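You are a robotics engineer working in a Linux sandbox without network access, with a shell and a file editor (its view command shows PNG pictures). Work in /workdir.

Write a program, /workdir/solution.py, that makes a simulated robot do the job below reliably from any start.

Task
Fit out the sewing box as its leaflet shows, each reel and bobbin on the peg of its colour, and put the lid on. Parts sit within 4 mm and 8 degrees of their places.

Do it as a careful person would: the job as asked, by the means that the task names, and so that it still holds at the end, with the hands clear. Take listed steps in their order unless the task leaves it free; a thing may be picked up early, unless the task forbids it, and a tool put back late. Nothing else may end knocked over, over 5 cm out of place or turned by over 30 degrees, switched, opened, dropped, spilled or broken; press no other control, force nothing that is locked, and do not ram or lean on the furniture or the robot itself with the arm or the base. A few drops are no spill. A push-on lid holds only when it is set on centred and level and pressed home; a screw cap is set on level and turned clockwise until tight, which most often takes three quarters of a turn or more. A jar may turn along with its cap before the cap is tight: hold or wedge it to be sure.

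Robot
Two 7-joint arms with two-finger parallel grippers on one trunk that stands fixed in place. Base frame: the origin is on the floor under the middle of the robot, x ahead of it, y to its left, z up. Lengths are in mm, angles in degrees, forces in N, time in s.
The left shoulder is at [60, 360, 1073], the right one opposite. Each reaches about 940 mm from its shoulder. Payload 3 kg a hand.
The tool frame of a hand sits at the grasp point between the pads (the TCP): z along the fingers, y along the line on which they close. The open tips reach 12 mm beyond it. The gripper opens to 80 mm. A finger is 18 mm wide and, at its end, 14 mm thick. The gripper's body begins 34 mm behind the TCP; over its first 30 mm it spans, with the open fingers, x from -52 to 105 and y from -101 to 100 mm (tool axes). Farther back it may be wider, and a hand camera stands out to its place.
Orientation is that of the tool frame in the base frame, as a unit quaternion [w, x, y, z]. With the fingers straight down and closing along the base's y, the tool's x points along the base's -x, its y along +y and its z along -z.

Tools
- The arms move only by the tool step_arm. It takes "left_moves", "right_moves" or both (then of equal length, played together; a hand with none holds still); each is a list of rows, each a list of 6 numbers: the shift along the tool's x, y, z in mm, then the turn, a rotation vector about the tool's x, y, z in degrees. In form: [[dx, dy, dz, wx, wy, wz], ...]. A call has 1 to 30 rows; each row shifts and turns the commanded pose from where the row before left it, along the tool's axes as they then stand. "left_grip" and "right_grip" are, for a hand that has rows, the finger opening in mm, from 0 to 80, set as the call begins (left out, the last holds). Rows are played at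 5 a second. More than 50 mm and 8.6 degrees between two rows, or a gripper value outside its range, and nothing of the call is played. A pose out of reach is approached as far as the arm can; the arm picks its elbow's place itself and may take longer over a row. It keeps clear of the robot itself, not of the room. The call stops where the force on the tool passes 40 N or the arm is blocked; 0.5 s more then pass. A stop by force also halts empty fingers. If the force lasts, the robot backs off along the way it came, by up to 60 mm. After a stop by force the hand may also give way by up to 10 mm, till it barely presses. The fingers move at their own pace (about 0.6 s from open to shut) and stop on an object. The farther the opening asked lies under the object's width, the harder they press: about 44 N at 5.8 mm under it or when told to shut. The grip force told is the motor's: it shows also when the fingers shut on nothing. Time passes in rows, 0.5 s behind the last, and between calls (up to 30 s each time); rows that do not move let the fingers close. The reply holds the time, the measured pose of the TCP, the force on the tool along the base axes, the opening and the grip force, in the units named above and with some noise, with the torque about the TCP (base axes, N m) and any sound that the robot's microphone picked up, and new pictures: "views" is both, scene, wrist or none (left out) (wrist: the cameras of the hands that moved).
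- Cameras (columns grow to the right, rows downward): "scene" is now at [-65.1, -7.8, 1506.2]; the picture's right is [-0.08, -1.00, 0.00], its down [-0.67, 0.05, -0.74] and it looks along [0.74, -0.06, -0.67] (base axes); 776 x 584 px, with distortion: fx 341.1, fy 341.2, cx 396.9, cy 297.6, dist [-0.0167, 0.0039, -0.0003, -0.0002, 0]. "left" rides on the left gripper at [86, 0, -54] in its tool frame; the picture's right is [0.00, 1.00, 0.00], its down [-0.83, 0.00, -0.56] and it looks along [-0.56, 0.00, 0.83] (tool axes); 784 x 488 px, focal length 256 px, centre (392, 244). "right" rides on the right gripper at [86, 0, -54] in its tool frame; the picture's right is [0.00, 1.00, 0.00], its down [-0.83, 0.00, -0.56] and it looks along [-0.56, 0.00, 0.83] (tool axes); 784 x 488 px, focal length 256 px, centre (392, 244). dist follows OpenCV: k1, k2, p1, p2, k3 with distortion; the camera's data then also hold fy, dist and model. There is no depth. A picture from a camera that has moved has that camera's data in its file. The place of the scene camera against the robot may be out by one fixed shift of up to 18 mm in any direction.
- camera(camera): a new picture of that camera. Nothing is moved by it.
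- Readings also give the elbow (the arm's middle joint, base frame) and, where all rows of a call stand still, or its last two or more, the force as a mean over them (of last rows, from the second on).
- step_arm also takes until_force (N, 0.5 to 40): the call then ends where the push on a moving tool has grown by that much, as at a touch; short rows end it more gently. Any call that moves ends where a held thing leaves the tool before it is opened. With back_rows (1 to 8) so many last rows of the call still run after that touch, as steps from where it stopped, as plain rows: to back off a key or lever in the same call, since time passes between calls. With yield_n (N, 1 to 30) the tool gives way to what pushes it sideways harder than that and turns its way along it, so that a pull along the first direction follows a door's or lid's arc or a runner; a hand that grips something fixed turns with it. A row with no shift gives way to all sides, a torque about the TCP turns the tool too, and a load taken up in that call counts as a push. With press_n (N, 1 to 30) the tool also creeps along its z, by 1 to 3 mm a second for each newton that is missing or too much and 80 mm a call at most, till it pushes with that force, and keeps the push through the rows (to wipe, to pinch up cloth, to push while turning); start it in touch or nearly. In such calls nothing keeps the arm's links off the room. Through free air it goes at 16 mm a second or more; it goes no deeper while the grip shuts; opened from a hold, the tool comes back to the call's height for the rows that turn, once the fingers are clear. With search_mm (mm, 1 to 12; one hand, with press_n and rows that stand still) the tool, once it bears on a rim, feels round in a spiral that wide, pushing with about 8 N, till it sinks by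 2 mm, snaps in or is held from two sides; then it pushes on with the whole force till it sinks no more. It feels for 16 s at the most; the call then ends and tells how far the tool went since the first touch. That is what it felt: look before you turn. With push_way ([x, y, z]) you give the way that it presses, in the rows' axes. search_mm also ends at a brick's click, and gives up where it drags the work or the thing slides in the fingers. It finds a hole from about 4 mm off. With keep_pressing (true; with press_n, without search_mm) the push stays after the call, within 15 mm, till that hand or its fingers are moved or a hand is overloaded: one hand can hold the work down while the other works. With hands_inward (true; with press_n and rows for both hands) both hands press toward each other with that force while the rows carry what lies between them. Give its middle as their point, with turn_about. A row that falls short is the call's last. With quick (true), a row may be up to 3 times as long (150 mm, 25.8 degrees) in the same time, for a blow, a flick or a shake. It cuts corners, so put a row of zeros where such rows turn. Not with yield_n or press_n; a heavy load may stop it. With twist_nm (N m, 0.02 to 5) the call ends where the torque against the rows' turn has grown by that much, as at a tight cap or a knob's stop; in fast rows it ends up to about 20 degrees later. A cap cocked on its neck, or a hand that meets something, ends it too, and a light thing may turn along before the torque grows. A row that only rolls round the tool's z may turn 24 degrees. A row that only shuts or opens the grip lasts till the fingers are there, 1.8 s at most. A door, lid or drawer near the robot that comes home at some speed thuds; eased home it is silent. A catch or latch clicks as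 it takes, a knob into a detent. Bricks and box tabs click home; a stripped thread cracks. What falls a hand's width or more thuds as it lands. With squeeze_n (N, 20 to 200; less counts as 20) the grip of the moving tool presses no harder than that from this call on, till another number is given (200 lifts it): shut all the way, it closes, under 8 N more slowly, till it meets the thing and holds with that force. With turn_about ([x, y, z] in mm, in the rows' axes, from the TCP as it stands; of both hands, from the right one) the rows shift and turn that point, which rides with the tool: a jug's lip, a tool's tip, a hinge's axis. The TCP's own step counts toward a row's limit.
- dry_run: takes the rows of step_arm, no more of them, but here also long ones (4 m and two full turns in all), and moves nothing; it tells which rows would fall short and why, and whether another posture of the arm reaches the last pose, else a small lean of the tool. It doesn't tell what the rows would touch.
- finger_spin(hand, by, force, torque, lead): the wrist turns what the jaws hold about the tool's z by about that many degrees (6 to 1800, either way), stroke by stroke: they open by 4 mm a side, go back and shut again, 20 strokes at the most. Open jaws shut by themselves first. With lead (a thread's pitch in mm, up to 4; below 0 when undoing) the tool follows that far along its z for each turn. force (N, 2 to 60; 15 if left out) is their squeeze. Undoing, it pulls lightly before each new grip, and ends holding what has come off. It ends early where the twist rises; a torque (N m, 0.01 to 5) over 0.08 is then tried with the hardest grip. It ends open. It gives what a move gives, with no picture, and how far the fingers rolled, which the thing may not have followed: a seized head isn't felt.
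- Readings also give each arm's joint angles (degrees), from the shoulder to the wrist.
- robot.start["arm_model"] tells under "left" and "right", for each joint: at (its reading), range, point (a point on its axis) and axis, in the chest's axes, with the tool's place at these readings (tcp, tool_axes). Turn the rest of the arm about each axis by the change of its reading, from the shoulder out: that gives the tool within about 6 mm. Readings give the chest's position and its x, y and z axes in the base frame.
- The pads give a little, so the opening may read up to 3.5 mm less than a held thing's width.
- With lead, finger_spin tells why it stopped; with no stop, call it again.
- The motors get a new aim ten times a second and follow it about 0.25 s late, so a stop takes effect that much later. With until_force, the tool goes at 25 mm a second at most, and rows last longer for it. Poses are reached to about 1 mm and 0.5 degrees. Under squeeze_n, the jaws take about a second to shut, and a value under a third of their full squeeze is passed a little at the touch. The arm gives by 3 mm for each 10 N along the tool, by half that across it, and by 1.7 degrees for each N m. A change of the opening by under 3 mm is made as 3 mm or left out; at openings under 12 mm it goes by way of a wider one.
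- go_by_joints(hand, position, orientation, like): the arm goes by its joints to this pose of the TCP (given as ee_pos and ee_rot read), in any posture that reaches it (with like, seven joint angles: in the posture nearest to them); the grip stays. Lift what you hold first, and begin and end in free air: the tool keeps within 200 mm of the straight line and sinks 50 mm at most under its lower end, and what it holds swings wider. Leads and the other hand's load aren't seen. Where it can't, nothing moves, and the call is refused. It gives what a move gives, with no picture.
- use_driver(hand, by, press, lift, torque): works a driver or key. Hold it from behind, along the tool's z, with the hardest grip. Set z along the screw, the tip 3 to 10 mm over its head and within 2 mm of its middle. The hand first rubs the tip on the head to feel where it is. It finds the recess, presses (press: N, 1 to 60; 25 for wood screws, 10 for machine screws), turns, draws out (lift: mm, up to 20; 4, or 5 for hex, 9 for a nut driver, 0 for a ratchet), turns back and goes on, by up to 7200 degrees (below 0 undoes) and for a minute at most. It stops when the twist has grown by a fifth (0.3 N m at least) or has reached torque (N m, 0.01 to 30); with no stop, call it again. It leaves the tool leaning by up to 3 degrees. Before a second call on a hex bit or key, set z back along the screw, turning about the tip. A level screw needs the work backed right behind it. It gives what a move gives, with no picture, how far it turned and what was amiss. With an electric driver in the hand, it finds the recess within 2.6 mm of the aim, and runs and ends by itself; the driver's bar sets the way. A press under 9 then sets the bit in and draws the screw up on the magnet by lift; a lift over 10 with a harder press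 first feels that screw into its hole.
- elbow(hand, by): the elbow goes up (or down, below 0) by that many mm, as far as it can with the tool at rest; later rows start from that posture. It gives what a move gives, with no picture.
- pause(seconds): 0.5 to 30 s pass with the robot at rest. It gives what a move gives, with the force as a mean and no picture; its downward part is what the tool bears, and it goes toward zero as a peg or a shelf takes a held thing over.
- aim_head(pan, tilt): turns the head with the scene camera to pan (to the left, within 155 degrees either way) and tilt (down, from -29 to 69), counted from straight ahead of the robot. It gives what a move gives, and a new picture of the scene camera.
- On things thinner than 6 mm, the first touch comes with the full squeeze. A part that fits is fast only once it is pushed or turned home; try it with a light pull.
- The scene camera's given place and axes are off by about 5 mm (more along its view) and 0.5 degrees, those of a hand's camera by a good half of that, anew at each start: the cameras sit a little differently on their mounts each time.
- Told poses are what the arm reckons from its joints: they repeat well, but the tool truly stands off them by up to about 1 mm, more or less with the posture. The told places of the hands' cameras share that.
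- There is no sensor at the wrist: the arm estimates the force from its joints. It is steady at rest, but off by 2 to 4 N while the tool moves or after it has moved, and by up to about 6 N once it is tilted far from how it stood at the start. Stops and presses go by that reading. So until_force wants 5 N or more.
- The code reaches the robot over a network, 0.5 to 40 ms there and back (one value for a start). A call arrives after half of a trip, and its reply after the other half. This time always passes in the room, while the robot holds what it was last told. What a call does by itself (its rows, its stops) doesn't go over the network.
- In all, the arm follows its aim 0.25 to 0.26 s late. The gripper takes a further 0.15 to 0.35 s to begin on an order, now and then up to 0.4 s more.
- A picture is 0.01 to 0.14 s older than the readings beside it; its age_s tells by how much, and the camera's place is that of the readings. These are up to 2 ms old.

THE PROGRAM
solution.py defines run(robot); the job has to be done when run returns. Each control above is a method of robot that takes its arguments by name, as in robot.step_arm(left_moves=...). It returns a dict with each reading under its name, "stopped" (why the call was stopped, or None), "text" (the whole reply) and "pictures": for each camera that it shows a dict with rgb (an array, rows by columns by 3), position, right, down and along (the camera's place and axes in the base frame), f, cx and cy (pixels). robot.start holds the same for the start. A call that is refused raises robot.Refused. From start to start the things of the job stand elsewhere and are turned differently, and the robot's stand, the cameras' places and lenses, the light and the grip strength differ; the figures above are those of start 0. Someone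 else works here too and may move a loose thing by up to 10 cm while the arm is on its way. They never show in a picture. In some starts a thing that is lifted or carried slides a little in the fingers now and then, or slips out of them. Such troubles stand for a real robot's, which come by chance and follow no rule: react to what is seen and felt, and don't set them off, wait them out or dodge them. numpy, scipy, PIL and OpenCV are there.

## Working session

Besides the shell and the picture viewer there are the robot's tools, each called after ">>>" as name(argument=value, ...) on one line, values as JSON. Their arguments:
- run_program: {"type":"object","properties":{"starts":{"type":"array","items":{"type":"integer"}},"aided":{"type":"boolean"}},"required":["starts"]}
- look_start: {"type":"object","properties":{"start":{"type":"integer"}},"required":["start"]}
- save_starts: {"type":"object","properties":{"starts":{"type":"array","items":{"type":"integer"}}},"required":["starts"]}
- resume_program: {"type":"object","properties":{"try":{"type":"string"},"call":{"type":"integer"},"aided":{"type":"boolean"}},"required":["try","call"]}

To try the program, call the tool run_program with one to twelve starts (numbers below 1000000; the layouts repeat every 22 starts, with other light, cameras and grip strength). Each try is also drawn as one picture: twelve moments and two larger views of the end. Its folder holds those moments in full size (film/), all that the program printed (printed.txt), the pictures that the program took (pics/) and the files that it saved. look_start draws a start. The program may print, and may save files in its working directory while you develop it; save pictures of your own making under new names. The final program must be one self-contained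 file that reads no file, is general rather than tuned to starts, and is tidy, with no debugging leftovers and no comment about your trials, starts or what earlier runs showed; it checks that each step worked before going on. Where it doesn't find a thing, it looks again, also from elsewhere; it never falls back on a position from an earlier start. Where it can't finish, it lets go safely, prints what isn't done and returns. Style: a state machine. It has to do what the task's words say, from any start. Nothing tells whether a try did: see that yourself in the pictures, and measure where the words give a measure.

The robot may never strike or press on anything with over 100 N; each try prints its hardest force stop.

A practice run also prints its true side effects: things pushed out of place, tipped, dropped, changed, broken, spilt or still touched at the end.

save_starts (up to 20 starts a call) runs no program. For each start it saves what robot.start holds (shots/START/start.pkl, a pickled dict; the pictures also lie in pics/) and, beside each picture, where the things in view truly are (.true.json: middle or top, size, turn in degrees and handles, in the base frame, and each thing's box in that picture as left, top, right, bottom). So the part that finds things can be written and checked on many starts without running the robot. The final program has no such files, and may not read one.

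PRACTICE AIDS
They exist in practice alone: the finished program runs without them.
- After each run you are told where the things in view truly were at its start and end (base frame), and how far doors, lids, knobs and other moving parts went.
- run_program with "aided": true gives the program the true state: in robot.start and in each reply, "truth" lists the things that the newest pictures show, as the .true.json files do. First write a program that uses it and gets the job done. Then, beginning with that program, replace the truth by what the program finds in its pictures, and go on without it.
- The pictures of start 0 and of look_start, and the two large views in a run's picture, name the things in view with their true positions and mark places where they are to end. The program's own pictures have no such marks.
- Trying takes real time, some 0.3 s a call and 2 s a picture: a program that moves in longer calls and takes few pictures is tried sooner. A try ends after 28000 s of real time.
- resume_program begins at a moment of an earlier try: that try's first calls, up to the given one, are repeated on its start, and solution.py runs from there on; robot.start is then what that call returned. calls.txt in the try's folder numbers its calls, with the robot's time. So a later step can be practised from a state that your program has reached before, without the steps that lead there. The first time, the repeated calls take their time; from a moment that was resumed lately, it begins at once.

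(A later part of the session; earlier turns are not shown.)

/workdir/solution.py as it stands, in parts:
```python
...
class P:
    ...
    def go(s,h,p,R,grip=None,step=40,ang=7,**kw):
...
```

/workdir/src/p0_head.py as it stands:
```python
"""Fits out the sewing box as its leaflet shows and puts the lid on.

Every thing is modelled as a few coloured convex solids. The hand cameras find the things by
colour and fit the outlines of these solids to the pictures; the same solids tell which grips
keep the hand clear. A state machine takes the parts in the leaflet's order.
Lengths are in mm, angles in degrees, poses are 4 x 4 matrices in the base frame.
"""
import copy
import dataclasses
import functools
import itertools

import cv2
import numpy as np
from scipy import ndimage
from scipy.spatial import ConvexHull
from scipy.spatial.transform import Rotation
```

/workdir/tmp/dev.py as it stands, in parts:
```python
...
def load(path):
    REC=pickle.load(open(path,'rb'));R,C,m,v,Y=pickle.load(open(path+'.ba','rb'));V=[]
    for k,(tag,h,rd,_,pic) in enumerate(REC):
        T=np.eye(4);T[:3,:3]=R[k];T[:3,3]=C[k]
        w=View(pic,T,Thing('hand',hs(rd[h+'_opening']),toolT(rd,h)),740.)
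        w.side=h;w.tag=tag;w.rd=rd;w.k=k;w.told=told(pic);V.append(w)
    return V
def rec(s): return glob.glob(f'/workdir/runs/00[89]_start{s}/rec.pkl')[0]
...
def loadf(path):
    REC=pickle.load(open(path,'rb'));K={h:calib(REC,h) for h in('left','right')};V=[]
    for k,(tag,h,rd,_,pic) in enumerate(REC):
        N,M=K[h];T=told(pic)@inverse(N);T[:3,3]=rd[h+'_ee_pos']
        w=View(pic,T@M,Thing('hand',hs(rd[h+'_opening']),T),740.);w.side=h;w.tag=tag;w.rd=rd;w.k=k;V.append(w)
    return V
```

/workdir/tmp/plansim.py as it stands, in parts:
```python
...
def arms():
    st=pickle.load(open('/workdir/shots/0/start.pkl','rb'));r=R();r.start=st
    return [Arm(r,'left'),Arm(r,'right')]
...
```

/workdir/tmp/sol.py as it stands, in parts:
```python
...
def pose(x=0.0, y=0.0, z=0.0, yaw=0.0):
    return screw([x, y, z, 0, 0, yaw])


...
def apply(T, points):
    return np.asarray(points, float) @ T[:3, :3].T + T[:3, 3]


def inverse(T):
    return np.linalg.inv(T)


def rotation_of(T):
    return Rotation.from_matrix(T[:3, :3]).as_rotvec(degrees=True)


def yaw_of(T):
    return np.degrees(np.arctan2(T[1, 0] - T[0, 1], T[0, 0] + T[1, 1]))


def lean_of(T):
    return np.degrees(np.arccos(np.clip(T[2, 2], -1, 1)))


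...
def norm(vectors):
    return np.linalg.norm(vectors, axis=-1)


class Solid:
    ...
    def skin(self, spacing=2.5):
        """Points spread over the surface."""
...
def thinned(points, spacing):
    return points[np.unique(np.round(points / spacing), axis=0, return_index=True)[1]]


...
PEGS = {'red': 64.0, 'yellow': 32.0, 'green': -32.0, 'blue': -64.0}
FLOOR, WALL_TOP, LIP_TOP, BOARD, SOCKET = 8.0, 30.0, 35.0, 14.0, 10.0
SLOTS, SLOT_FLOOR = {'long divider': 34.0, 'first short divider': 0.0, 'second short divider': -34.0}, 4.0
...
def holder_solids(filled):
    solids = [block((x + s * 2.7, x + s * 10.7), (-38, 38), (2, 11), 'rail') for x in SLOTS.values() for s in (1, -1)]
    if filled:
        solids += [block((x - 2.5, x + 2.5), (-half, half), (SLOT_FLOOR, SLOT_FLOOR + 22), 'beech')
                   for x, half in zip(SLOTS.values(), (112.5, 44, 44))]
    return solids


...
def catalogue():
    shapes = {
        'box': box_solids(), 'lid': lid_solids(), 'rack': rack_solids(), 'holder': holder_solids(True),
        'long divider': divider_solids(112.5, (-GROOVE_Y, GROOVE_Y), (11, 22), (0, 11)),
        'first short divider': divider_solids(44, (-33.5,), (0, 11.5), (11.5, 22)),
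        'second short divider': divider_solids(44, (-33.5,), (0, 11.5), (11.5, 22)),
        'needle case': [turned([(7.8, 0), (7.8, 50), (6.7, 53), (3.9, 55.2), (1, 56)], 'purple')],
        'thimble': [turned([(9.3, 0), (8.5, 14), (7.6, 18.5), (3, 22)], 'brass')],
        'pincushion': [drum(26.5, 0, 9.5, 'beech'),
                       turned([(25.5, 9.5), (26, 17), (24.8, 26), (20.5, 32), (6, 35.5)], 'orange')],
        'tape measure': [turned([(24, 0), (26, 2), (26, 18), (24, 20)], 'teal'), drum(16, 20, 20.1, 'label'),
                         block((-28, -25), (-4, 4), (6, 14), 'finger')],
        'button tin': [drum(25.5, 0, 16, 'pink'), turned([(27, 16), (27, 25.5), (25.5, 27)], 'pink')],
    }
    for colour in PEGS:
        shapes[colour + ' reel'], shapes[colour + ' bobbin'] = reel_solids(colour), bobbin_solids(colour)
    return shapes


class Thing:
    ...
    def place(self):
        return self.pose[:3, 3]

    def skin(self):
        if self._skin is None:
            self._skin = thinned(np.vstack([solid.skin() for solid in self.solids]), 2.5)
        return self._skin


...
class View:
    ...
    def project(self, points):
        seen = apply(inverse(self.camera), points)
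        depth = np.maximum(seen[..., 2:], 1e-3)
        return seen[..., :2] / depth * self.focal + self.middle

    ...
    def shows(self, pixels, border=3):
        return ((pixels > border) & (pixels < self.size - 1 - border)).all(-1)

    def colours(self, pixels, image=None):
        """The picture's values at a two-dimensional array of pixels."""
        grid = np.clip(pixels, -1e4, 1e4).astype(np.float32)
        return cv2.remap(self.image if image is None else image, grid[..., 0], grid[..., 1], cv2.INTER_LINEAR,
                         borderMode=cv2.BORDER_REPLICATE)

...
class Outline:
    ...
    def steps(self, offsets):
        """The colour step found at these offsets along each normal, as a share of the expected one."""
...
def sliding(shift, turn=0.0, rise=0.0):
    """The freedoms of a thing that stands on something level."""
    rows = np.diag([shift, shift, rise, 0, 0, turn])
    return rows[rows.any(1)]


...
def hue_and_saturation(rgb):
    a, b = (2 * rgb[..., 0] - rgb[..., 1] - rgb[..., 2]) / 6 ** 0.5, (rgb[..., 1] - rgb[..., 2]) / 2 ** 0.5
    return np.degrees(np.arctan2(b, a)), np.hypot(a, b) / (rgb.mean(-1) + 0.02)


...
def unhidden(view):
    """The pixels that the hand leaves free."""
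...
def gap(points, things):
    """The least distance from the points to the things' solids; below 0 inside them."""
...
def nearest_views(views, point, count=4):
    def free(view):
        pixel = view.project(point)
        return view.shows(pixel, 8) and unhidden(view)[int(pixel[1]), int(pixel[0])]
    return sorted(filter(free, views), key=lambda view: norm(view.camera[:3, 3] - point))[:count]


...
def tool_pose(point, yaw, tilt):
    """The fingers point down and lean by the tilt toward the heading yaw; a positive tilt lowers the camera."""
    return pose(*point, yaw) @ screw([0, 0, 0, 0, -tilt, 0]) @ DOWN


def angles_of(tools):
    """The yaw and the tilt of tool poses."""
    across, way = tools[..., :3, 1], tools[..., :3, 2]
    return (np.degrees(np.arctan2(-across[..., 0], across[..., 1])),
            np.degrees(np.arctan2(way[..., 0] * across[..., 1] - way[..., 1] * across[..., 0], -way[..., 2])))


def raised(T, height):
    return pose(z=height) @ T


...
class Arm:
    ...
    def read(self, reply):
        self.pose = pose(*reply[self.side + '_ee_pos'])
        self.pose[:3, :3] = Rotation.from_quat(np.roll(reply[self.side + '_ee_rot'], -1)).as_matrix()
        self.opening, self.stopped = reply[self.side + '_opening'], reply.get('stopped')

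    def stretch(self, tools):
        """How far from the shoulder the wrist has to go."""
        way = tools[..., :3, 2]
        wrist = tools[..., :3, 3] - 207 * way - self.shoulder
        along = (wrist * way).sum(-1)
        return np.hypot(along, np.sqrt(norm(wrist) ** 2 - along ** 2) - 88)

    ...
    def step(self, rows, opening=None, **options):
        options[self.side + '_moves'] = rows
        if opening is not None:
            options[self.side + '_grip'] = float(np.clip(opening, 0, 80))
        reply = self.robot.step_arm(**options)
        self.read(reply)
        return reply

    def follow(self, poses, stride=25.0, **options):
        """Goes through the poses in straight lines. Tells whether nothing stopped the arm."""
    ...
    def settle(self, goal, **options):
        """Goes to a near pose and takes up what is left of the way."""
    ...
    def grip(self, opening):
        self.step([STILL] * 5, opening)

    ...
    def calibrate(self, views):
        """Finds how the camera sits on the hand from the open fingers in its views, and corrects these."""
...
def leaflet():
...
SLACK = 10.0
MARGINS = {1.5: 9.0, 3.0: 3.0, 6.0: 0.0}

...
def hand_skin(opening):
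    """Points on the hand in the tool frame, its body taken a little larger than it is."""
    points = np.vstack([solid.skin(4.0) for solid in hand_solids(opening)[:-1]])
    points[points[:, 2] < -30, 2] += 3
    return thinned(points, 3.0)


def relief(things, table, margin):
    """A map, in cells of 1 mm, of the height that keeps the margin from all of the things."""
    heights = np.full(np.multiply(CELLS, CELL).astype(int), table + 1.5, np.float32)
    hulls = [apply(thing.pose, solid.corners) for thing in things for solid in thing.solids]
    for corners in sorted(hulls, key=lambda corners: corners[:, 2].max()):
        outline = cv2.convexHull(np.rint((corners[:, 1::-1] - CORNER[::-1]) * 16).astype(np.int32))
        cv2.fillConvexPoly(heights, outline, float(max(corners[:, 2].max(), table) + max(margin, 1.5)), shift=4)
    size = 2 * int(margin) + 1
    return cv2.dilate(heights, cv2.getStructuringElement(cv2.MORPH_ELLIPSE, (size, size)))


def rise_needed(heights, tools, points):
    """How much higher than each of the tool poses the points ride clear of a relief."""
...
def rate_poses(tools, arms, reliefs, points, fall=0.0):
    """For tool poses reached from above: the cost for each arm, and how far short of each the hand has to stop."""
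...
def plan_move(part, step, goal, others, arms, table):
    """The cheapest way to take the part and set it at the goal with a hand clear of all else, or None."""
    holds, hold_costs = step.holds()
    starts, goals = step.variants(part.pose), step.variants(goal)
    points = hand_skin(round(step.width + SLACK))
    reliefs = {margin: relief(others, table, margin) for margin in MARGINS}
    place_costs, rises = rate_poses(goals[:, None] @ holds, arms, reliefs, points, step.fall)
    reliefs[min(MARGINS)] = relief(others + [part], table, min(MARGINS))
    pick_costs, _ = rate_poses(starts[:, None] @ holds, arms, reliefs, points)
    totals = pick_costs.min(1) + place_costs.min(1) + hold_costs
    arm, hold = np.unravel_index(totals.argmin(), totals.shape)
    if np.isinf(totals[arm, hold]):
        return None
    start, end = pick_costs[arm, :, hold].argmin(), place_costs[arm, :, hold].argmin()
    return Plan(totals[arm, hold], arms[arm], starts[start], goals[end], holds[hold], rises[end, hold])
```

```bash
cd /workdir && python - <<'E'
p='/workdir/src/p6_planning.py';s=open(p).read()
s=s.replace('''    """A map, in cells of 1 mm, of the height that keeps the margin from all of the things."""''','''    """A map, in cells of 1 mm, of the height that just clears all things within the margin."""''')
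s=s.replace("float(max(corners[:, 2].max(), table) + max(margin, 1.5))","float(max(corners[:, 2].max(), table) + 2)")
s=s.replace("""    size = 2 * int(margin) + 1
    return cv2.dilate(heights, cv2.getStructuringElement(cv2.MORPH_ELLIPSE, (size, size)))
""","""    return cv2.dilate(heights, cv2.getStructuringElement(cv2.MORPH_ELLIPSE, (2 * margin + 1, 2 * margin + 1)))
""")
s=s.replace("MARGINS = {1.5: 9.0, 3.0: 3.0, 6.0: 0.0}","MARGINS = {2: 9.0, 4: 2.5, 7: 0.0}")
s=s.replace("""    reliefs[min(MARGINS)] = relief(others + [part], table, min(MARGINS))
""","""    own = relief([part], table, 1)
    reliefs = {margin: np.maximum(heights, own) for margin, heights in reliefs.items()}
""")
s+='''

def free_spots(part, others, table, wish):
    """Poses for the part on bare table among the other things, those with room and near the wished place first."""
    corners = np.vstack([apply(thing.pose, solid.corners)[:, :2] for thing in others + [part] for solid in thing.solids])
    fence = ConvexHull(corners).equations
    upright = pose(z=table, yaw=yaw_of(part.pose))
    points = apply(upright, thinned(part.skin() * (1, 1, 0), 4.0))
    spots = np.array([pose(*(wish[:2] + offset)) for offset in itertools.product(range(-120, 121, 10), range(-250, 251, 10))])
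    spots = spots[[(apply(spot, points)[:, :2] @ fence[:, :2].T + fence[:, 2]).max() < 0 for spot in spots]]
    costs = np.full(len(spots), np.inf)
    for margin, cost in ((6, 200), (15, 100), (35, 0)):
        costs[rise_needed(relief(others, table, margin), spots, points) < 2] = cost
    costs += norm(spots[:, :2, 3] - wish[:2])
    while np.isfinite(costs.min(initial=np.inf)):
        spot = spots[costs.argmin()]
        yield spot @ upright
        costs[norm(spots[:, :2, 3] - spot[:2, 3]) < 40] = np.inf
'''
open(p,'w').write(s)
p='/workdir/src/p4_finding.py';s=open(p).read()
s+='''

def tab_heading(tape, views):
    """The turn about the tape measure's axis from where its tab is thought to be to where it is seen."""
    turns = np.arange(-180, 180, 2)
    outward = -np.c_[np.cos(np.radians(turns)), np.sin(np.radians(turns)), np.zeros(len(turns))]
    points = apply(tape.pose, 26.5 * outward[:, None] + [(0, 0, z) for z in (8, 10, 12)])
    total, weights = np.zeros(len(turns)), np.full(len(turns), 0.05)
    for view in views:
        pixels, toward = view.project(points), view.camera[:3, 3] - points[:, 1]
        facing = (toward * (outward @ tape.pose[:3, :3].T)).sum(1) / norm(toward)
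        weight = np.maximum(facing - 0.3, 0) * (view.colours(pixels, unhidden(view)).min(1) == 255) * view.shows(pixels[:, 1])
        total += weight * np.clip(1 - hue_and_saturation(view.colours(pixels))[1] / 0.4, 0, 1).mean(1)
        weights += weight
    grey = ndimage.gaussian_filter1d(total / weights, 3, mode='wrap')
    return turns[grey.argmax()] if grey.max() > 0.25 else 0
'''
open(p,'w').write(s)
E
cat > src/p7_job.py <<'E'


# ---------------------------------------------------------------- the job

TABLE_GUESS = 740.0
SURVEY = ((645, 280, 965, 0), (765, 330, 925, 0), (700, 340, 925, -45), (703, 68, 925, -15))
SECOND_SURVEY = ((620, 130, 940, 30), (760, 180, 900, -10), (680, 450, 920, 15), (560, 200, 900, -20))
SEARCH_ORDER = ('box', 'lid', 'rack', 'holder', 'button tin', 'tape measure', 'pincushion', 'needle case',
                *(colour + ' reel' for colour in PEGS), 'thimble', *(colour + ' bobbin' for colour in PEGS))
SEEN = 0.45           # the share of its outline that shows a thing to be there
DRAW_LIMIT = 42.0     # how far the box may be drawn toward the robot
TRIES = 8


class Job:
    """The state machine: each state is a method that gives the next state."""

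    def __init__(self, robot):
        self.arms = [Arm(robot, 'left'), Arm(robot, 'right')]
        self.shapes, self.steps = catalogue(), leaflet()
        self.table, self.things, self.fitted = TABLE_GUESS, {}, []
        self.tries = collections.Counter()
        self.arm = self.part = self.step = self.plan = self.receiver = self.seat = None
        self.hold = self.bias = self.box_start = None
        self.lost = []

    # ------------------------------------------------------------ moving and looking

    def others(self, *things):
        return [thing for thing in self.things.values() if thing not in things]

    def assembly(self):
        return [self.things[name] for name in ('box', *self.fitted)]

    def use(self, arm):
        if self.arm not in (None, arm):
            self.travel(self.arm.home, 80)
        self.arm = arm

    def travel(self, goal, opening=None):
        """Goes up, over whatever stands in the way, and down to the goal."""
        arm = self.arm
        path, points = arm.path(goal), hand_skin(round(max(arm.opening, opening or 0)))
        if self.hold is None:
            heights = relief(self.others(), self.table + 40, 15) + 15
        else:
            heights = relief(self.others(self.part), self.table, 15) + 10
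            points = np.vstack([points, apply(inverse(self.hold), self.part.skin())])
        levels = ndimage.maximum_filter1d(path[:, 2, 3] + rise_needed(heights, path, points), 5)
        levels = np.minimum(np.maximum.accumulate(levels), np.maximum.accumulate(levels[::-1])[::-1])
        path[:, 2, 3] = np.maximum(path[:, 2, 3], levels)
        return ((path[0, 2, 3] < arm.pose[2, 3] + 1 or arm.follow(path[:1], 15))
                and arm.follow(path[1:], opening=opening)
                and (path[-1, 2, 3] < goal[2, 3] + 1 or arm.follow([goal], until_force=10)))

    def look(self):
        view = self.arm.look(self.table)
        if self.hold is not None:
            self.part.pose = self.arm.pose @ inverse(self.hold)
        return view

    def look_around(self, arm, viewpoints):
        self.use(arm)
        views = []
        for x, y, z, yaw in viewpoints:
            self.travel(tool_pose((x, y * arm.sign, z), yaw * arm.sign, 0), 80)
            views.append(self.look())
        return views

    def locate(self, thing, views, shift, rise=0.0):
        """Corrects where a standing thing is, and with a part of the box all that is in it. Tells whether it is seen."""
        before = thing.pose
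        turn = 0 if thing.round else shift * 60 / np.ptp(thing.skin(), axis=0).max()
        if fit(thing, views, self.others(), sliding(shift, turn, rise)) < SEEN:
            thing.pose = before
            return False
        if thing in self.assembly():
            for other in self.assembly():
                if other is not thing:
                    other.pose = thing.pose @ inverse(before) @ other.pose
        return True

    def find(self, names, views):
        """Searches the views for the named things. Gives those that are not found."""
        missing = []
        for name in names:
            thing = Thing(name, self.shapes[name])
            thing.pose, support = search(thing, views, self.others(), [pose(z=self.table)])
            if support < SEEN + 0.05:
                missing.append(name)
                continue
            self.things[name] = thing
            near = nearest_views(views, thing.place)
            if name == 'box':
                self.locate(thing, near, 2, 4)
                self.table = thing.place[2]
            elif name == 'tape measure':
                thing.pose = thing.pose @ pose(yaw=tab_heading(thing, near))
            elif name == 'holder':
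                thing.solids = holder_solids(False)
                for divider, x in SLOTS.items():
                    self.things[divider] = Thing(divider, self.shapes[divider], thing.pose @ pose(x, 0, SLOT_FLOOR))
        return missing

    def slide_in_hand(self, view):
        """Where the held part appears in the view against where it was taken, and how well it is seen."""
        part, across = self.part, self.arm.pose[:3, 1]
        trial = Thing(part.name, part.solids, self.arm.pose @ inverse(self.hold))
        along, spin = np.cross(across, (0, 0, 1)), 0.0 if part.round else 0.5
        freedoms = [(0, 0, 1.5, 0, 0, 0), (*0.4 * along, 0, 0, 0), (*0.3 * across, 0, 0, 0),
                    (0, 0, 0, *1.5 * across), (0, 0, 0, *0.4 * along), (0, 0, 0, 0, 0, spin)]
        support = fit(trial, [view], self.others(), freedoms, 1.5, self.arm.pose[:3, 3])
        return inverse(self.arm.pose) @ trial.pose @ self.hold, support

    def holding(self):
        return abs(self.arm.opening - self.step.width) < max(4.0, 0.15 * self.step.width)

    def tool_at(self, height):
        """The tool pose that holds the part this far over where it is to go."""
        return raised((self.receiver.pose @ self.seat if self.receiver else self.plan.goal) @ self.hold, height)

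    def room_to_draw(self):
        """How far the box can still be drawn toward the robot, and the thing that it then comes up to."""
        box, loose = self.things['box'], self.others(*self.assembly())
        left = int(DRAW_LIMIT - norm((box.place - self.box_start)[:2]))
        for distance in range(left):
            points = apply(pose(-distance - 1) @ box.pose, box.skin())
            points = points[points[:, 0] < points[:, 0].min() + 15]
            for thing in loose:
                if gap(points, [thing]) < 6:
                    return distance, thing
        return max(left, 0), None

    # ------------------------------------------------------------ states

    def survey(self):
        for self.arm in self.arms:
            self.travel(self.arm.home, 80)
        self.arm, views = None, []
        for arm in self.arms:
            views += self.look_around(arm, SURVEY)
            arm.calibrate(views[-len(SURVEY):])
        missing = self.find(SEARCH_ORDER, views)
        if missing:
            for arm in self.arms[::-1]:
                views += self.look_around(arm, SECOND_SURVEY)
            self.things = {}
            missing = self.find(SEARCH_ORDER, views)
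        if missing:
            return self.give_up(f'not found: {", ".join(missing)}')
        self.box_start = self.things['box'].place.copy()
        return self.choose

    def choose(self):
        name = next((name for name in self.steps if name not in self.fitted), None)
        if name is None:
            return self.finish
        if 'thimble' not in self.fitted and self.tries['box'] < 5 and self.room_to_draw()[0] >= 6:
            return self.draw_box
        self.tries[name] += 1
        if self.tries[name] > TRIES:
            return self.give_up(f'the {name} would not go in')
        self.part, self.step = self.things[name], self.steps[name]
        self.receiver = self.things[self.step.receiver]
        self.plan = self.plan_for(self.part, self.receiver.pose @ self.step.seat)
        return self.approach if self.plan else self.make_way

    def plan_for(self, part, goal):
        return plan_move(part, self.steps[part.name], goal, self.others(part), self.arms, self.table)

    def make_way(self):
        """No one grip takes the part to its place: sets it, or else what is in the way, down in front of the box."""
        box, wanted, goal = self.things['box'], self.part, self.receiver.pose @ self.step.seat
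        drawn_box = Thing('box', box.solids, box.pose.copy())
        drawn_box.pose[0, 3] = self.box_start[0] - DRAW_LIMIT
        loose = [thing for thing in self.others(wanted, *self.assembly()) if thing.name in self.steps]
        loose.sort(key=lambda thing: norm(thing.place - wanted.place))
        for part in filter(None, (wanted, self.room_to_draw()[1], *loose[:2])):
            spots = free_spots(part, self.others(part) + [drawn_box], self.table, apply(drawn_box.pose, (-130, 0, 0)))
            for spot in itertools.islice(spots, 4):
                if part.name in self.steps and (part is not wanted or plan_move(
                        Thing(part.name, part.solids, spot), self.step, goal, self.others(part), self.arms, self.table)):
                    self.plan = self.plan_for(part, spot)
                    if self.plan:
                        self.part, self.step, self.receiver = part, self.steps[part.name], None
                        return self.approach
        return self.give_up(f'no grip takes the {wanted.name} to its place')

    def draw_box(self):
        """Hooks the fingers behind the front wall and draws the box closer, so that the hands reach all of it."""
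        self.tries['box'] += 1
        box, distance, points = self.things['box'], self.room_to_draw()[0], hand_skin(30)
        hooks = np.array([tool_pose((-45, 0, LIP_TOP + 5), yaw, tilt) for yaw in (0, 180) for tilt in range(-20, 21, 5)])
        costs = np.abs(angles_of(hooks)[1]) / 5
        for things, shift in ((self.others(), 0), (self.others(*self.assembly()), distance + 10)):
            reliefs = {margin: relief(things, self.table, margin) for margin in MARGINS}
            costs = costs + rate_poses(pose(-shift) @ box.pose @ hooks, self.arms, reliefs, points)[0]
        if np.isinf(costs.min()):
            return self.choose
        arm, hook = np.unravel_index(costs.argmin(), costs.shape)
        self.use(self.arms[arm])
        self.travel(raised(box.pose @ hooks[hook], 70), 30)
        if self.locate(box, [self.look()], 2, 1) and self.arm.follow([box.pose @ hooks[hook]], until_force=8):
            fingers = apply(hooks[hook], points)
            distance += fingers[fingers[:, 2] < LIP_TOP, 0].min() + 64
            tool = self.arm.pose
            self.arm.follow([pose(-distance) @ tool], 4, until_force=20)
            drawn = pose(min(self.arm.pose[0, 3] - tool[0, 3] + fingers[fingers[:, 2] < LIP_TOP, 0].min() + 64, 0))
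            for thing in self.assembly():
                thing.pose = drawn @ thing.pose
            self.arm.follow([pose(4) @ self.arm.pose])
        self.arm.follow([raised(self.arm.pose, 80)])
        self.locate(box, [self.look()], 3, 1)
        return self.choose

    def approach(self):
        """Comes down on the part, and looks twice on the way."""
        part, hold = self.part, self.plan.hold
        part.pose = self.plan.start
        self.use(self.plan.arm)
        self.travel(raised(part.pose @ hold, 80), self.step.width + SLACK)
        views = [self.look()]
        self.lost = [] if self.locate(part, views, 3) else [part.name]
        if self.lost:
            return self.search_again
        above = max(apply(part.pose, part.skin())[:, 2].max() + 16 - (part.pose @ hold)[2, 3], 10)
        if not self.arm.follow([raised(part.pose @ hold, min(above, 35))], until_force=10):
            return self.back_off
        views.append(self.look())
        if not self.locate(part, views, 1, 1):
            self.lost = [part.name]
            return self.search_again
        self.arm.settle(raised(part.pose @ hold, min(above, 35)))
        self.arm.follow([part.pose @ hold], 3, until_force=8)
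        return self.grasp if norm(self.arm.pose[:3, 3] - (part.pose @ hold)[:3, 3]) < 3 else self.back_off

    def back_off(self):
        self.arm.follow([raised(self.arm.pose, 60)], 10)
        self.lost = [self.part.name]
        return self.search_again

    def grasp(self):
        part, arm = self.part, self.arm
        arm.grip(0)
        if not self.holding():
            arm.grip(self.step.width + SLACK)
            return self.back_off
        view, across = self.look(), arm.pose[:3, 1]
        part.pose = pose(*across * (across @ (arm.pose[:3, 3] - (part.pose @ self.plan.hold)[:3, 3]))) @ part.pose
        freedoms = [(*0.4 * across, 0, 0, 0), (0, 0, 0, 0, 0, 0 if part.round else 0.4)]
        fit(part, [view], self.others(), freedoms, pivot=arm.pose[:3, 3])
        self.hold = inverse(arm.pose) @ part.pose
        self.hold = inverse(self.hold)
        self.bias = self.slide_in_hand(view)[0]
        self.seat = inverse(self.receiver.pose) @ self.plan.goal if self.receiver else None
        return self.carry

    def carry(self):
        entry = self.step.entry if self.receiver else 0
        self.arm.follow([raised(self.arm.pose, 15)], 4)
        if self.holding():
            self.travel(self.tool_at(entry + 40))
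        self.tries['push'] = 0
        return self.align if self.holding() else self.dropped

    def follow_slide(self, view):
        """Takes note of how the part has moved between the fingers."""
        slide, support = self.slide_in_hand(view)
        if support > 0.3:
            self.hold = self.hold @ inverse(slide @ inverse(self.bias))
            self.part.pose = self.arm.pose @ inverse(self.hold)

    def align(self):
        """Looks from two heights, and brings the part just over its place."""
        entry = self.step.entry if self.receiver else 0
        views = []
        for height in (entry + 40, entry + 6):
            self.arm.follow([self.tool_at(height)], 10, until_force=10)
            if not self.holding():
                return self.dropped
            views.append(self.look())
            self.follow_slide(views[-1])
            if self.receiver:
                self.locate(self.receiver, views, 2 if len(views) == 1 else 0.7, 1)
        self.arm.settle(self.tool_at(entry + 4))
        return self.insert

    def insert(self):
        arm, fall = self.arm, self.plan.fall
        entry = self.step.entry if self.receiver else 0
        if arm.follow([self.tool_at(max(entry - 10, fall))], 1.5, until_force=7):
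            arm.follow([self.tool_at(fall - 1)], 2.5, until_force=7)
        if not self.holding():
            return self.dropped
        if arm.pose[2, 3] - self.tool_at(fall)[2, 3] < 2.5:
            return self.release
        self.tries['push'] += 1
        if self.tries['push'] > 3:
            return self.give_up(f'the {self.part.name} would not go in')
        arm.follow([raised(arm.pose, 10)], 3)
        return self.align

    def release(self):
        arm = self.arm
        self.part.pose = self.tool_at(0) @ inverse(self.hold)
        self.hold = None
        arm.grip(self.step.width + SLACK)
        arm.follow([raised(arm.pose, 30)], 5)
        arm.follow([raised(arm.pose, 45)], opening=80)
        return self.check

    def check(self):
        part, views = self.part, [self.look()]
        if self.receiver:
            self.locate(self.receiver, views, 1, 1)
            part.pose = self.receiver.pose @ self.seat
        goal = part.pose
        support = fit(part, views, self.others(), np.diag([1.5, 1.5, 1.5, 1, 1, 0 if part.round else 1]))
        miss = inverse(goal) @ part.pose
        if self.receiver:
            self.fitted.append(part.name)
        return self.choose

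    def dropped(self):
        self.hold = None
        self.arm.follow([raised(self.arm.pose, 40)])
        self.lost = [self.part.name]
        return self.search_again

    def search_again(self):
        """Looks for what is not where it was: around where it was last seen, then all over the table."""
        centre = self.things[self.lost[0]].place.copy()
        for name in self.lost:
            del self.things[name]
        x, y = min(centre[0], 760), centre[1] * self.arm.sign
        views = self.look_around(self.arm, ((x - 20, y + 60, 900, -25), (x - 20, y - 40, 900, 25)))
        missing = self.find(self.lost, views)
        if missing:
            for arm in self.arms:
                views += self.look_around(arm, SURVEY)
            missing = self.find(missing, views)
        return self.give_up(f'not found: {", ".join(missing)}') if missing else self.choose

    def give_up(self, reason):
        print(f'Stopped, {reason}. Not done: {", ".join(name for name in self.steps if name not in self.fitted)}.')
        return self.finish

    def finish(self):
        if self.hold is not None:
            self.hold = None
            self.arm.grip(self.step.width + SLACK)
        self.travel(self.arm.home, 80)


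def run(robot):
    state = Job(robot).survey
    while state:
        state = state()
E
sed -i 's/^import copy$/import collections\nimport copy/' src/p0_head.py
cat > tmp/devtail.py <<'E'


# ================= development only
import pickle as _pk, time as _time, traceback as _tb, os as _os
np.set_printoptions(precision=2, suppress=True, linewidth=220)
_LOG = [None]
def log(*a):
    if _LOG[0]: print(*a, file=_LOG[0], flush=True)
def _six(T): return np.r_[T[:3, 3], rotation_of(T)]
_fit = fit
_QUIET = [0]
def fit(thing, views, others, freedoms, span=1.0, pivot=None):
    b = thing.pose.copy(); s = _fit(thing, views, others, freedoms, span, pivot)
    if not _QUIET[0]:
        log('    fit', thing.name, [getattr(v, 'k', None) for v in views], 'sup %.2f' % s, 'at', thing.place, 'd', thing.place - b[:3, 3], rotation_of(thing.pose @ inverse(b)))
    return s
_search = search
def search(thing, views, others, rests):
    _QUIET[0] += 1
    try: r = _search(thing, views, others, rests)
    finally: _QUIET[0] -= 1
    log('    search', thing.name, None if r[0] is None else (r[0][:3, 3].round(1), round(yaw_of(r[0]), 1), round(lean_of(r[0]))), '%.2f' % r[1])
    return r
_look = Arm.look
_VIEWS = {}
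def _look2(self, table):
    v = _look(self, table); v.k = self.robot.n
    if getattr(self.robot, 'replay', False): _VIEWS[v.k] = v
    return v
Arm.look = _look2
class _Rec:
    def __init__(s, robot):
        s.r = robot; s.start = robot.start; s.Refused = robot.Refused; s.n = 0; s.f = open('calls.pkl', 'wb'); s.dump('start', {}, robot.start)
    def dump(s, name, kw, r):
        d = dict(r); d['pictures'] = {k: {**p, 'rgb': cv2.imencode('.png', p['rgb'])[1]} for k, p in r.get('pictures', {}).items()}
        _pk.dump((name, kw, d), s.f); s.f.flush()
    def __getattr__(s, name):
        def call(**kw):
            r = getattr(s.r, name)(**kw); s.n += 1; s.dump(name, kw, r); _logcall(s.n, name, kw, r); return r
        return call
def _logcall(n, name, kw, r):
    h = 'left' if 'left_moves' in kw else 'right'
    if 'right_ee_pos' not in r: log('  #%d' % n, name, r['text'][:200]); return
    o = {k: v for k, v in kw.items() if 'moves' not in k}
    extra = ' OUT_OF_REACH' if 'out of reach' in r['text'] else ''
    if 'search_mm' in kw or r.get('sound') or 'heard' in r['text']: extra += ' TEXT ' + r['text'][:260].replace('\n', '|')
    log('  #%d' % n, h[0], len(kw.get(h + '_moves', [])), o or '', 't%.0f' % r['t'], r[h + '_ee_pos'], 'F', r[h + '_contact_force'], 'o', r[h + '_opening'], ('STOP ' + r['stopped'][:60]) if r['stopped'] else '', extra)
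def _drive(job, hook=None):
    state = job.survey
    while state:
        log('STATE', state.__name__, job.part.name if job.part else '')
        if state.__name__ == 'approach':
            p = job.plan; log('    plan', p.arm.side, 'cost %.1f' % p.cost, 'fall %.1f' % p.fall, 'pick', np.array(angles_of(p.start @ p.hold)), '%.0f' % p.arm.stretch(p.start @ p.hold), 'place', np.array(angles_of(p.goal @ p.hold)), '%.0f' % p.arm.stretch(p.goal @ p.hold), 'hold', p.hold[:3, 3], 'to', job.receiver.name if job.receiver else p.goal[:3, 3])
        if hook: hook(job, state.__name__)
        state = state()
    log('END', job.fitted, dict(job.tries))
def run(robot):
    _LOG[0] = open('log.txt', 'w')
    try: _drive(Job(_Rec(robot)))
    except Exception: log(_tb.format_exc()); print('CRASH', _tb.format_exc()[-300:])
E
cat > tmp/build.sh <<'E'
#!/bin/bash
cd /workdir; cat src/p[0-9]_*.py > tmp/sol.py; cat tmp/sol.py tmp/devtail.py > tmp/soldev.py
[ "$1" = dev ] && cp tmp/soldev.py solution.py
[ "$1" = final ] && cp tmp/sol.py solution.py
python -m py_compile tmp/soldev.py
E
tmp/build.sh dev
cat > tmp/t.py <<'E'
from dev import *
C=catalogue()
for s in range(22):
    REC=pickle.load(open(rec(s),'rb'))
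    V=[v for v in loadf(rec(s)) if v.tag in('s0','s1','s2','s4')];P=pickle.load(open(f'/workdir/tmp/det{s}.pkl','rb'))
    t=Thing('tape measure',C['tape measure'],P['tape measure'])
    tr=[x['yaw'] for r in REC for x in r[2].get('truth',[]) if 'tape' in x['name']]
    import json
    if not tr: tr=[x['yaw'] for f in glob.glob(f'/workdir/shots/{s}/pics/*.true.json') for x in json.load(open(f))['things'] if 'tape' in x['name']]
    print(s,tab_heading(t,nearest_views(V,t.place)),tr[0]+90 if tr else None,end=' | ')
E
cd tmp; python t.py
```

```text
0 12 12.0 | 1 -14 -15.0 | 2 4 5.0 | 3 -18 -17.0 | 4 -20 -20.0 | 5 8 9.0 | 6 -18 -20.0 | 7 10 12.0 | 8 4 4.0 | 9 -18 -19.0 | 10 -22 -21.0 | 11 -8 -8.0 | 12 -26 -27.0 | 13 18 20.0 | 14 -18 -19.0 | 15 28 28.0 | 16 8 9.0 | 17 0 -1.0 | 18 -16 -14.0 | 19 36 36.0 | 20 0 1.0 | 21 -16 -18.0 | 
```

>>> run_program(starts=[8])

```text
start 8: the program ran to its end; ended at 1019 s after 564 calls; force stops 0; side effects: none; picture: runs/011_start8/film.png
truly, at the start (base frame, mm): long divider middle [658.0, 286.0, 755.0], turned -77.0 degrees; short divider middle [592.0, 270.0, 755.0], turned -77.0 degrees; short divider middle [625.0, 278.0, 755.0], turned -77.0 degrees; peg rack middle [640.0, 13.0, 773.0], turned -80.0 degrees; cotton reel middle [716.0, -291.0, 758.0], turned 85.0 degrees; plastic bobbin middle [587.0, -254.0, 746.0], turned 71.0 degrees; cotton reel middle [706.0, -168.0, 758.0], turned 109.0 degrees; plastic bobbin middle [645.0, -249.0, 746.0], turned 112.0 degrees; cotton reel middle [829.0, -405.0, 758.0], turned 61.0 degrees; plastic bobbin middle [590.0, -178.0, 746.0], turned 115.0 degrees; cotton reel middle [712.0, -245.0, 758.0], turned 125.0 degrees; plastic bobbin middle [640.0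, -330.0, 746.0], turned 120.0 degrees; brass thimble middle [763.0, -296.0, 751.0], turned 86.0 degrees; needle case middle [847.0, -279.0, 768.0], turned 108.0 degrees; felt pincushion middle [845.0, -335.0, 758.0], turned -86.0 degrees; round tape measure middle [784.0, -224.0, 750.0], turned -86.0 degrees
truly, at the end (base frame, mm): long divider middle [773.0, -7.0, 759.0], turned -90.0 degrees; short divider middle [741.0, -46.0, 759.0], turned 1.0 degrees; short divider middle [741.0, 31.0, 759.0], turned 0.0 degrees; peg rack middle [806.0, -7.0, 781.0], turned -90.0 degrees; cotton reel middle [806.0, 58.0, 780.0], turned 102.0 degrees; plastic bobbin middle [806.0, 57.0, 804.0], turned 72.0 degrees; cotton reel middle [806.0, 25.0, 780.0], turned 90.0 degrees; plastic bobbin middle [806.0, 25.0, 804.0], turned 123.0 degrees; cotton reel middle [807.0, -39.0, 780.0], turned 82.0 degrees; plastic bobbin middle [806.0, -39.0, 804.0], turned 115.0 degrees; cotton reel middle [807.0, -71.0, 780.0], turned 136.0 degrees; plastic bobbin middle [807.0, -71.0, 804.0], turned 140.0 degrees; brass thimble middle [805.0, 88.0, 787.0], turned 127.0 degrees; needle case middle [807.0, -103.0, 780.0], turned 138.0 degrees; felt pincushion middle [845.0, -335.0, 758.0], turned -86.0 degrees; round tape measure middle [784.0, -224.0, 750.0], turned -86.0 degrees
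Stopped, the pincushion would not go in. Not done: pincushion, tape measure, button tin, lid.
```

```bash
cd /workdir/runs/011_start8; du -sh .; wc log.txt; sed -n '1,135p' log.txt | cut -c1-170
```

```text
137M	.
  960 12811 71690 log.txt
STATE survey 
  #1 l 18 {'left_grip': 80.0} t4 [449.4, 419.3, 1049.8] F [0.9, 0.6, 0.6] o 80.0  
  #2 r 4 {'right_grip': 80.0} t6 [449.9, -420.3, 1050.3] F [0.9, 1.7, 1.5] o 80.0  
  #3 l 14 {'left_grip': 80.0} t9 [644.7, 280.4, 963.8] F [0.2, 1.5, -1.8] o 80.0  
  #4 l 1 {'views': 'wrist'} t10 [644.7, 280.5, 963.7] F [0.1, 1.4, -1.9] o 80.0  
  #5 l 8 {'left_grip': 80.0} t12 [764.3, 331.5, 925.4] F [0.1, 1.4, -1.1] o 80.0  
  #6 l 1 {'views': 'wrist'} t13 [764.3, 331.3, 925.7] F [0.4, 0.5, -0.7] o 80.0  
  #7 l 11 {'left_grip': 80.0} t15 [700.4, 339.9, 924.8] F [0.3, -0.5, -1.1] o 80.0  
  #8 l 1 {'views': 'wrist'} t16 [700.4, 339.8, 924.7] F [0.6, -0.5, -1.1] o 80.0  
  #9 l 15 {'left_grip': 80.0} t20 [701.7, 67.6, 925.0] F [1.1, 0.7, -1.0] o 80.0  
  #10 l 1 {'views': 'wrist'} t20 [701.7, 67.8, 924.7] F [1.0, 0.7, -1.2] o 80.0  
    fit hand [4, 6, 8, 10] sup 0.77 at [  -1.58    6.57 5000.9 ] d [-1.58  6.57  0.9 ] [-0.12  0.23 -0.14]
  #11 l 24 {'left_grip': 80.0} t26 [449.6, 419.9, 1048.6] F [1.9, -0.4, -1.8] o 80.0  
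  #12 r 14 {'right_grip': 80.0} t29 [645.2, -279.8, 964.0] F [-0.1, 1.6, 1.8] o 80.0  
  #13 r 1 {'views': 'wrist'} t30 [645.1, -280.0, 964.3] F [0.0, 1.7, 1.6] o 80.0  
  #14 r 8 {'right_grip': 80.0} t32 [764.2, -330.6, 925.0] F [0.2, 0.5, 1.7] o 80.0  
  #15 r 1 {'views': 'wrist'} t33 [764.3, -330.5, 924.9] F [0.2, 0.7, 1.4] o 80.0  
  #16 r 11 {'right_grip': 80.0} t36 [700.5, -339.7, 924.8] F [2.8, 0.6, -0.2] o 80.0  
  #17 r 1 {'views': 'wrist'} t36 [700.3, -339.9, 924.8] F [2.5, 0.5, -0.3] o 80.0  
  #18 r 15 {'right_grip': 80.0} t40 [703.2, -67.5, 926.0] F [-0.9, 0.3, -0.6] o 80.0  
  #19 r 1 {'views': 'wrist'} t41 [703.6, -67.8, 926.3] F [-0.8, 0.2, -0.8] o 80.0  
    fit hand [13, 15, 17, 19] sup 0.72 at [  -0.97   -0.99 5005.02] d [-0.97 -0.99  5.02] [-0.08  0.14  0.08]
    search box (array([806.6, -10. , 740. ]), np.float64(0.1), 0) 0.61
    fit box [19, 10, 15, 6] sup 0.62 at [806.38  -9.96 740.29] d [-0.17  0.    0.29] [ 0.    0.   -0.01]
    search lid (array([902.3, 257.2, 740.3]), np.float64(178.4), 0) 0.78
    search rack (array([639.8,  13. , 740.3]), np.float64(10.2), 0) 0.59
    search holder (array([626.2, 278. , 740.3]), np.float64(13.4), 0) 0.69
    search button tin (array([ 885.6, -195.1,  740.3]), np.float64(0.0), 0) 0.94
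    search tape measure (array([ 782.9, -223.9,  740.3]), np.float64(0.0), 0) 0.88
    search pincushion (array([ 844. , -334.6,  740.3]), np.float64(0.0), 0) 0.89
    search needle case (array([ 845.6, -279. ,  740.3]), np.float64(0.0), 0) 0.86
    search red reel (array([ 715.5, -291.2,  740.3]), np.float64(0.0), 0) 0.92
    search yellow reel (array([ 704.9, -168.7,  740.3]), np.float64(0.0), 0) 0.84
    search green reel (array([ 828.2, -404.5,  740.3]), np.float64(0.0), 0) 0.96
    search blue reel (array([ 711.4, -245. ,  740.3]), np.float64(0.0), 0) 0.74
    search thimble (array([ 761.9, -295.8,  740.3]), np.float64(0.0), 0) 0.97
    search red bobbin (array([ 586. , -254. ,  740.3]), np.float64(0.0), 0) 0.69
    search yellow bobbin (array([ 644.5, -248.9,  740.3]), np.float64(0.0), 0) 0.98
    search green bobbin (array([ 589.9, -178. ,  740.3]), np.float64(0.0), 0) 0.66
    search blue bobbin (array([ 639.1, -329.6,  740.3]), np.float64(0.0), 0) 0.76
STATE choose 
STATE draw_box 
  #20 r 7 {'right_grip': 30.0} t57 [761.4, -10.4, 849.8] F [0.3, 0.2, 0.6] o 29.4  
  #21 r 1 {'views': 'wrist'} t58 [761.5, -10.5, 849.9] F [0.2, 0.2, 0.7] o 29.4  
    fit box [21] sup 0.95 at [804.35 -10.14 739.72] d [-2.03 -0.18 -0.58] [ 0.    0.   -0.01]
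  #22 r 4 {'until_force': 8} t61 [759.6, -10.0, 779.6] F [-1.3, 0.6, 0.9] o 29.4  
  #23 r 15 {'until_force': 20} t65 [706.0, -10.3, 779.0] F [2.2, -0.1, 0.7] o 29.4  
  #24 r 2  t66 [710.1, -10.3, 779.6] F [-0.7, -0.3, 0.0] o 29.4  
  #25 r 5  t67 [709.9, -10.4, 859.3] F [0.1, 1.1, 2.6] o 29.4  
  #26 r 1 {'views': 'wrist'} t68 [709.8, -10.3, 859.3] F [0.4, 1.4, 2.1] o 29.4  
    fit box [26] sup 0.93 at [761.09  -9.88 739.55] d [-0.47  0.27 -0.16] [0.   0.   0.04]
STATE choose 
STATE approach long divider
    plan left cost 3.1 fall 0.0 pick [-76.59  15.  ] 501 place [-89.88  15.  ] 686 hold [ 0. 45. 22.] to box
  #27 r 28 {'right_grip': 80.0} t75 [446.7, -418.6, 1050.0] F [1.0, 2.2, 2.1] o 79.7  
  #28 l 16 {'left_grip': 15.0} t78 [648.4, 331.0, 845.4] F [0.3, 1.0, 0.6] o 15.0  
  #29 l 1 {'views': 'wrist'} t79 [648.3, 331.1, 845.5] F [0.3, 1.0, 0.5] o 15.0  
    fit long divider [29] sup 0.76 at [659.43 284.99 744.29] d [ 0.16 -0.87  0.  ] [ 0.  0. -0.]
  #30 l 4 {'until_force': 10} t83 [649.0, 329.1, 781.8] F [0.9, 0.8, 1.4] o 15.0  
  #31 l 1 {'views': 'wrist'} t83 [649.1, 329.0, 782.0] F [1.0, 0.6, 1.4] o 15.0  
    fit long divider [29, 31] sup 0.76 at [659.46 284.37 744.16] d [ 0.04 -0.61 -0.14] [ 0.    0.   -0.02]
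  #32 l 2  t84 [648.9, 328.0, 782.0] F [1.0, 1.3, 0.8] o 15.0  
  #33 l 2  t85 [649.0, 328.0, 782.0] F [-0.8, 0.4, 1.1] o 15.0  
  #34 l 2  t86 [649.2, 328.2, 783.1] F [-0.5, 1.5, 0.3] o 15.0  
  #35 l 7 {'until_force': 8} t88 [649.2, 328.0, 765.9] F [-0.6, -0.7, -1.0] o 15.0  
STATE grasp long divider
  #36 l 5 {'left_grip': 0.0} t90 [649.2, 328.1, 765.8] F [-0.7, -0.8, -1.1] o 4.5  
  #37 l 1 {'views': 'wrist'} t91 [649.2, 328.1, 765.8] F [-1.0, -0.8, -1.1] o 4.5  
    fit long divider [37] sup 0.82 at [659.78 284.45 744.16] d [0.18 0.04 0.  ] [0.   0.   0.11]
    fit long divider [37] sup 0.83 at [659.62 284.42 744.72] d [-0.16 -0.03  0.56] [-0.06  0.1  -0.04]
STATE carry long divider
  #38 l 5  t92 [649.4, 328.4, 780.5] F [-0.2, 0.4, -1.9] o 4.5  
  #39 l 2  t93 [649.5, 328.0, 791.3] F [-0.2, 0.4, -0.3] o 4.5  
  #40 l 18  t98 [774.5, 35.5, 836.3] F [0.6, 0.0, 1.1] o 4.5  
STATE align long divider
  #41 l 2 {'until_force': 10} t98 [774.9, 34.7, 836.1] F [1.7, 0.1, -0.7] o 4.5  
  #42 l 1 {'views': 'wrist'} t99 [774.9, 34.8, 836.0] F [1.5, 0.2, -0.8] o 4.5  
    fit long divider [42] sup 0.83 at [774.77 -10.33 815.49] d [-0.21 -0.2   1.09] [-0.65  0.18 -0.03]
    fit box [42] sup 0.72 at [762.09 -10.28 741.32] d [ 1.   -0.4   1.76] [0.   0.   0.22]
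  #43 l 5 {'until_force': 10} t101 [775.7, 35.2, 803.7] F [0.5, -1.7, -0.2] o 4.5  
  #44 l 1 {'views': 'wrist'} t102 [775.7, 35.0, 803.9] F [0.7, -1.8, -0.1] o 4.5  
    fit long divider [44] sup 0.92 at [776.04  -9.89 782.5 ] d [-0.07  0.07  0.08] [ 0.24 -0.01 -0.01]
    fit box [42, 44] sup 0.72 at [762.22 -10.37 741.2 ] d [ 0.13 -0.09 -0.12] [0. 0. 0.]
  #45 l 2  t103 [775.7, 34.0, 801.8] F [0.5, -1.0, 0.9] o 4.5  
  #46 l 2  t104 [775.4, 34.7, 802.3] F [0.2, 0.5, 0.6] o 4.5  
  #47 l 2  t105 [775.7, 35.2, 802.2] F [0.8, 0.7, 1.4] o 4.5  
STATE insert long divider
  #48 l 11 {'until_force': 7} t108 [775.2, 34.1, 787.2] F [0.5, -0.8, -0.2] o 4.5  
  #49 l 8 {'until_force': 7} t110 [774.8, 34.8, 771.2] F [0.1, -1.8, 0.1] o 4.5  
STATE release long divider
  #50 l 5 {'left_grip': 15.0} t112 [775.4, 35.2, 770.7] F [-1.3, 0.0, -0.1] o 15.4  
  #51 l 8  t114 [775.0, 35.1, 800.9] F [0.0, 0.8, -1.8] o 15.4  
  #52 l 3 {'left_grip': 80.0} t116 [774.9, 34.6, 846.2] F [0.8, 2.2, -1.0] o 80.0  
STATE check long divider
  #53 l 1 {'views': 'wrist'} t116 [774.9, 34.6, 846.1] F [0.6, 2.3, -0.9] o 80.0  
    fit box [53] sup 0.77 at [762.37  -9.15 741.22] d [0.15 1.23 0.03] [0.  0.  0.1]
    fit long divider [53] sup 1.00 at [775.34  -8.95 749.87] d [-0.63  0.09  0.64] [-0.    0.91 -0.03]
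STATE choose long divider
STATE approach first short divider
    plan left cost 0.6 fall 0.0 pick [-76.59   0.  ] 494 place [0.44 0.  ] 677 hold [ 0.  0. 22.] to box
  #54 l 16 {'left_grip': 15.0} t120 [626.9, 278.3, 847.1] F [0.5, -0.1, 0.2] o 15.4  
  #55 l 1 {'views': 'wrist'} t121 [626.9, 278.3, 847.0] F [0.6, -0.2, 0.3] o 15.4  
    fit first short divider [55] sup 0.95 at [626.05 277.6  744.29] d [-0.14 -0.37  0.  ] [0.   0.   0.13]
  #56 l 4 {'until_force': 10} t124 [626.4, 278.4, 782.7] F [1.4, 0.7, -0.7] o 15.4  
  #57 l 1 {'views': 'wrist'} t125 [626.4, 278.3, 782.8] F [1.2, 0.7, -0.7] o 15.4  
    fit first short divider [55, 57] sup 0.93 at [626.16 277.09 744.06] d [ 0.12 -0.51 -0.23] [ 0.    0.   -0.13]
  #58 l 2  t126 [626.5, 277.4, 781.3] F [0.2, 0.3, -0.3] o 15.4  
  #59 l 2  t127 [625.6, 277.0, 782.5] F [1.5, 0.1, -1.2] o 15.4  
  #60 l 2  t128 [626.6, 277.2, 782.3] F [1.9, 0.0, -0.8] o 15.4  
  #61 l 7 {'until_force': 8} t130 [625.4, 276.5, 765.5] F [0.2, -0.2, 1.2] o 15.4  
STATE grasp first short divider
  #62 l 5 {'left_grip': 0.0} t132 [625.5, 276.5, 765.5] F [0.5, -0.5, 1.3] o 4.5  
  #63 l 1 {'views': 'wrist'} t133 [625.5, 276.5, 765.5] F [0.6, -0.4, 1.2] o 4.5  
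    fit first short divider [63] sup 0.86 at [625.47 276.93 744.06] d [ 0.06  0.01 -0.  ] [0.   0.   0.05]
    fit first short divider [63] sup 0.98 at [625.35 276.98 744.71] d [-0.11  0.06  0.65] [0.32 0.13 0.  ]
STATE carry first short divider
  #64 l 5  t134 [625.8, 276.9, 780.6] F [1.5, -0.5, -0.2] o 4.5  
  #65 l 2  t135 [626.0, 277.2, 790.3] F [1.1, 0.9, -2.2] o 4.5  
  #66 l 20  t140 [742.4, 28.7, 836.9] F [1.7, 0.4, -0.8] o 4.5  
STATE align first short divider
  #67 l 2 {'until_force': 10} t141 [742.6, 28.7, 837.9] F [1.6, 0.1, -1.5] o 4.5  
  #68 l 1 {'views': 'wrist'} t141 [742.7, 28.9, 837.8] F [1.8, 0.1, -1.5] o 4.5  
    fit first short divider [68] sup 0.98 at [742.37  28.84 817.13] d [-0.02 -0.18  0.77] [-0.18  0.26  0.02]
    fit box [68] sup 0.82 at [762.29  -9.38 741.01] d [-0.08 -0.23 -0.21] [ 0.    0.   -0.02]
  #69 l 5 {'until_force': 10} t144 [742.3, 28.2, 803.2] F [1.0, 0.2, -0.1] o 4.5  
  #70 l 1 {'views': 'wrist'} t144 [742.3, 28.2, 803.4] F [1.0, 0.0, 0.2] o 4.5  
    fit first short divider [70] sup 0.99 at [741.73  28.09 782.81] d [-0.12 -0.17  0.72] [-0.18  0.65 -0.05]
    fit box [68, 70] sup 0.85 at [762.08  -9.19 740.96] d [-0.22  0.19 -0.06] [ 0.    0.   -0.05]
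  #71 l 2  t146 [743.4, 29.1, 801.7] F [1.0, -0.5, 0.6] o 4.5  
  #72 l 2  t146 [742.3, 29.0, 800.7] F [0.2, -0.9, 0.4] o 4.5  
  #73 l 2  t147 [742.3, 29.1, 801.5] F [1.0, 0.0, -0.9] o 4.5  
STATE insert first short divider
  #74 l 11 {'until_force': 7} t150 [741.9, 28.8, 787.3] F [0.4, -0.9, 0.9] o 4.5  
  #75 l 9 {'until_force': 7} t152 [742.9, 28.9, 769.7] F [1.5, 1.0, 1.0] o 4.5  
STATE release first short divider
```

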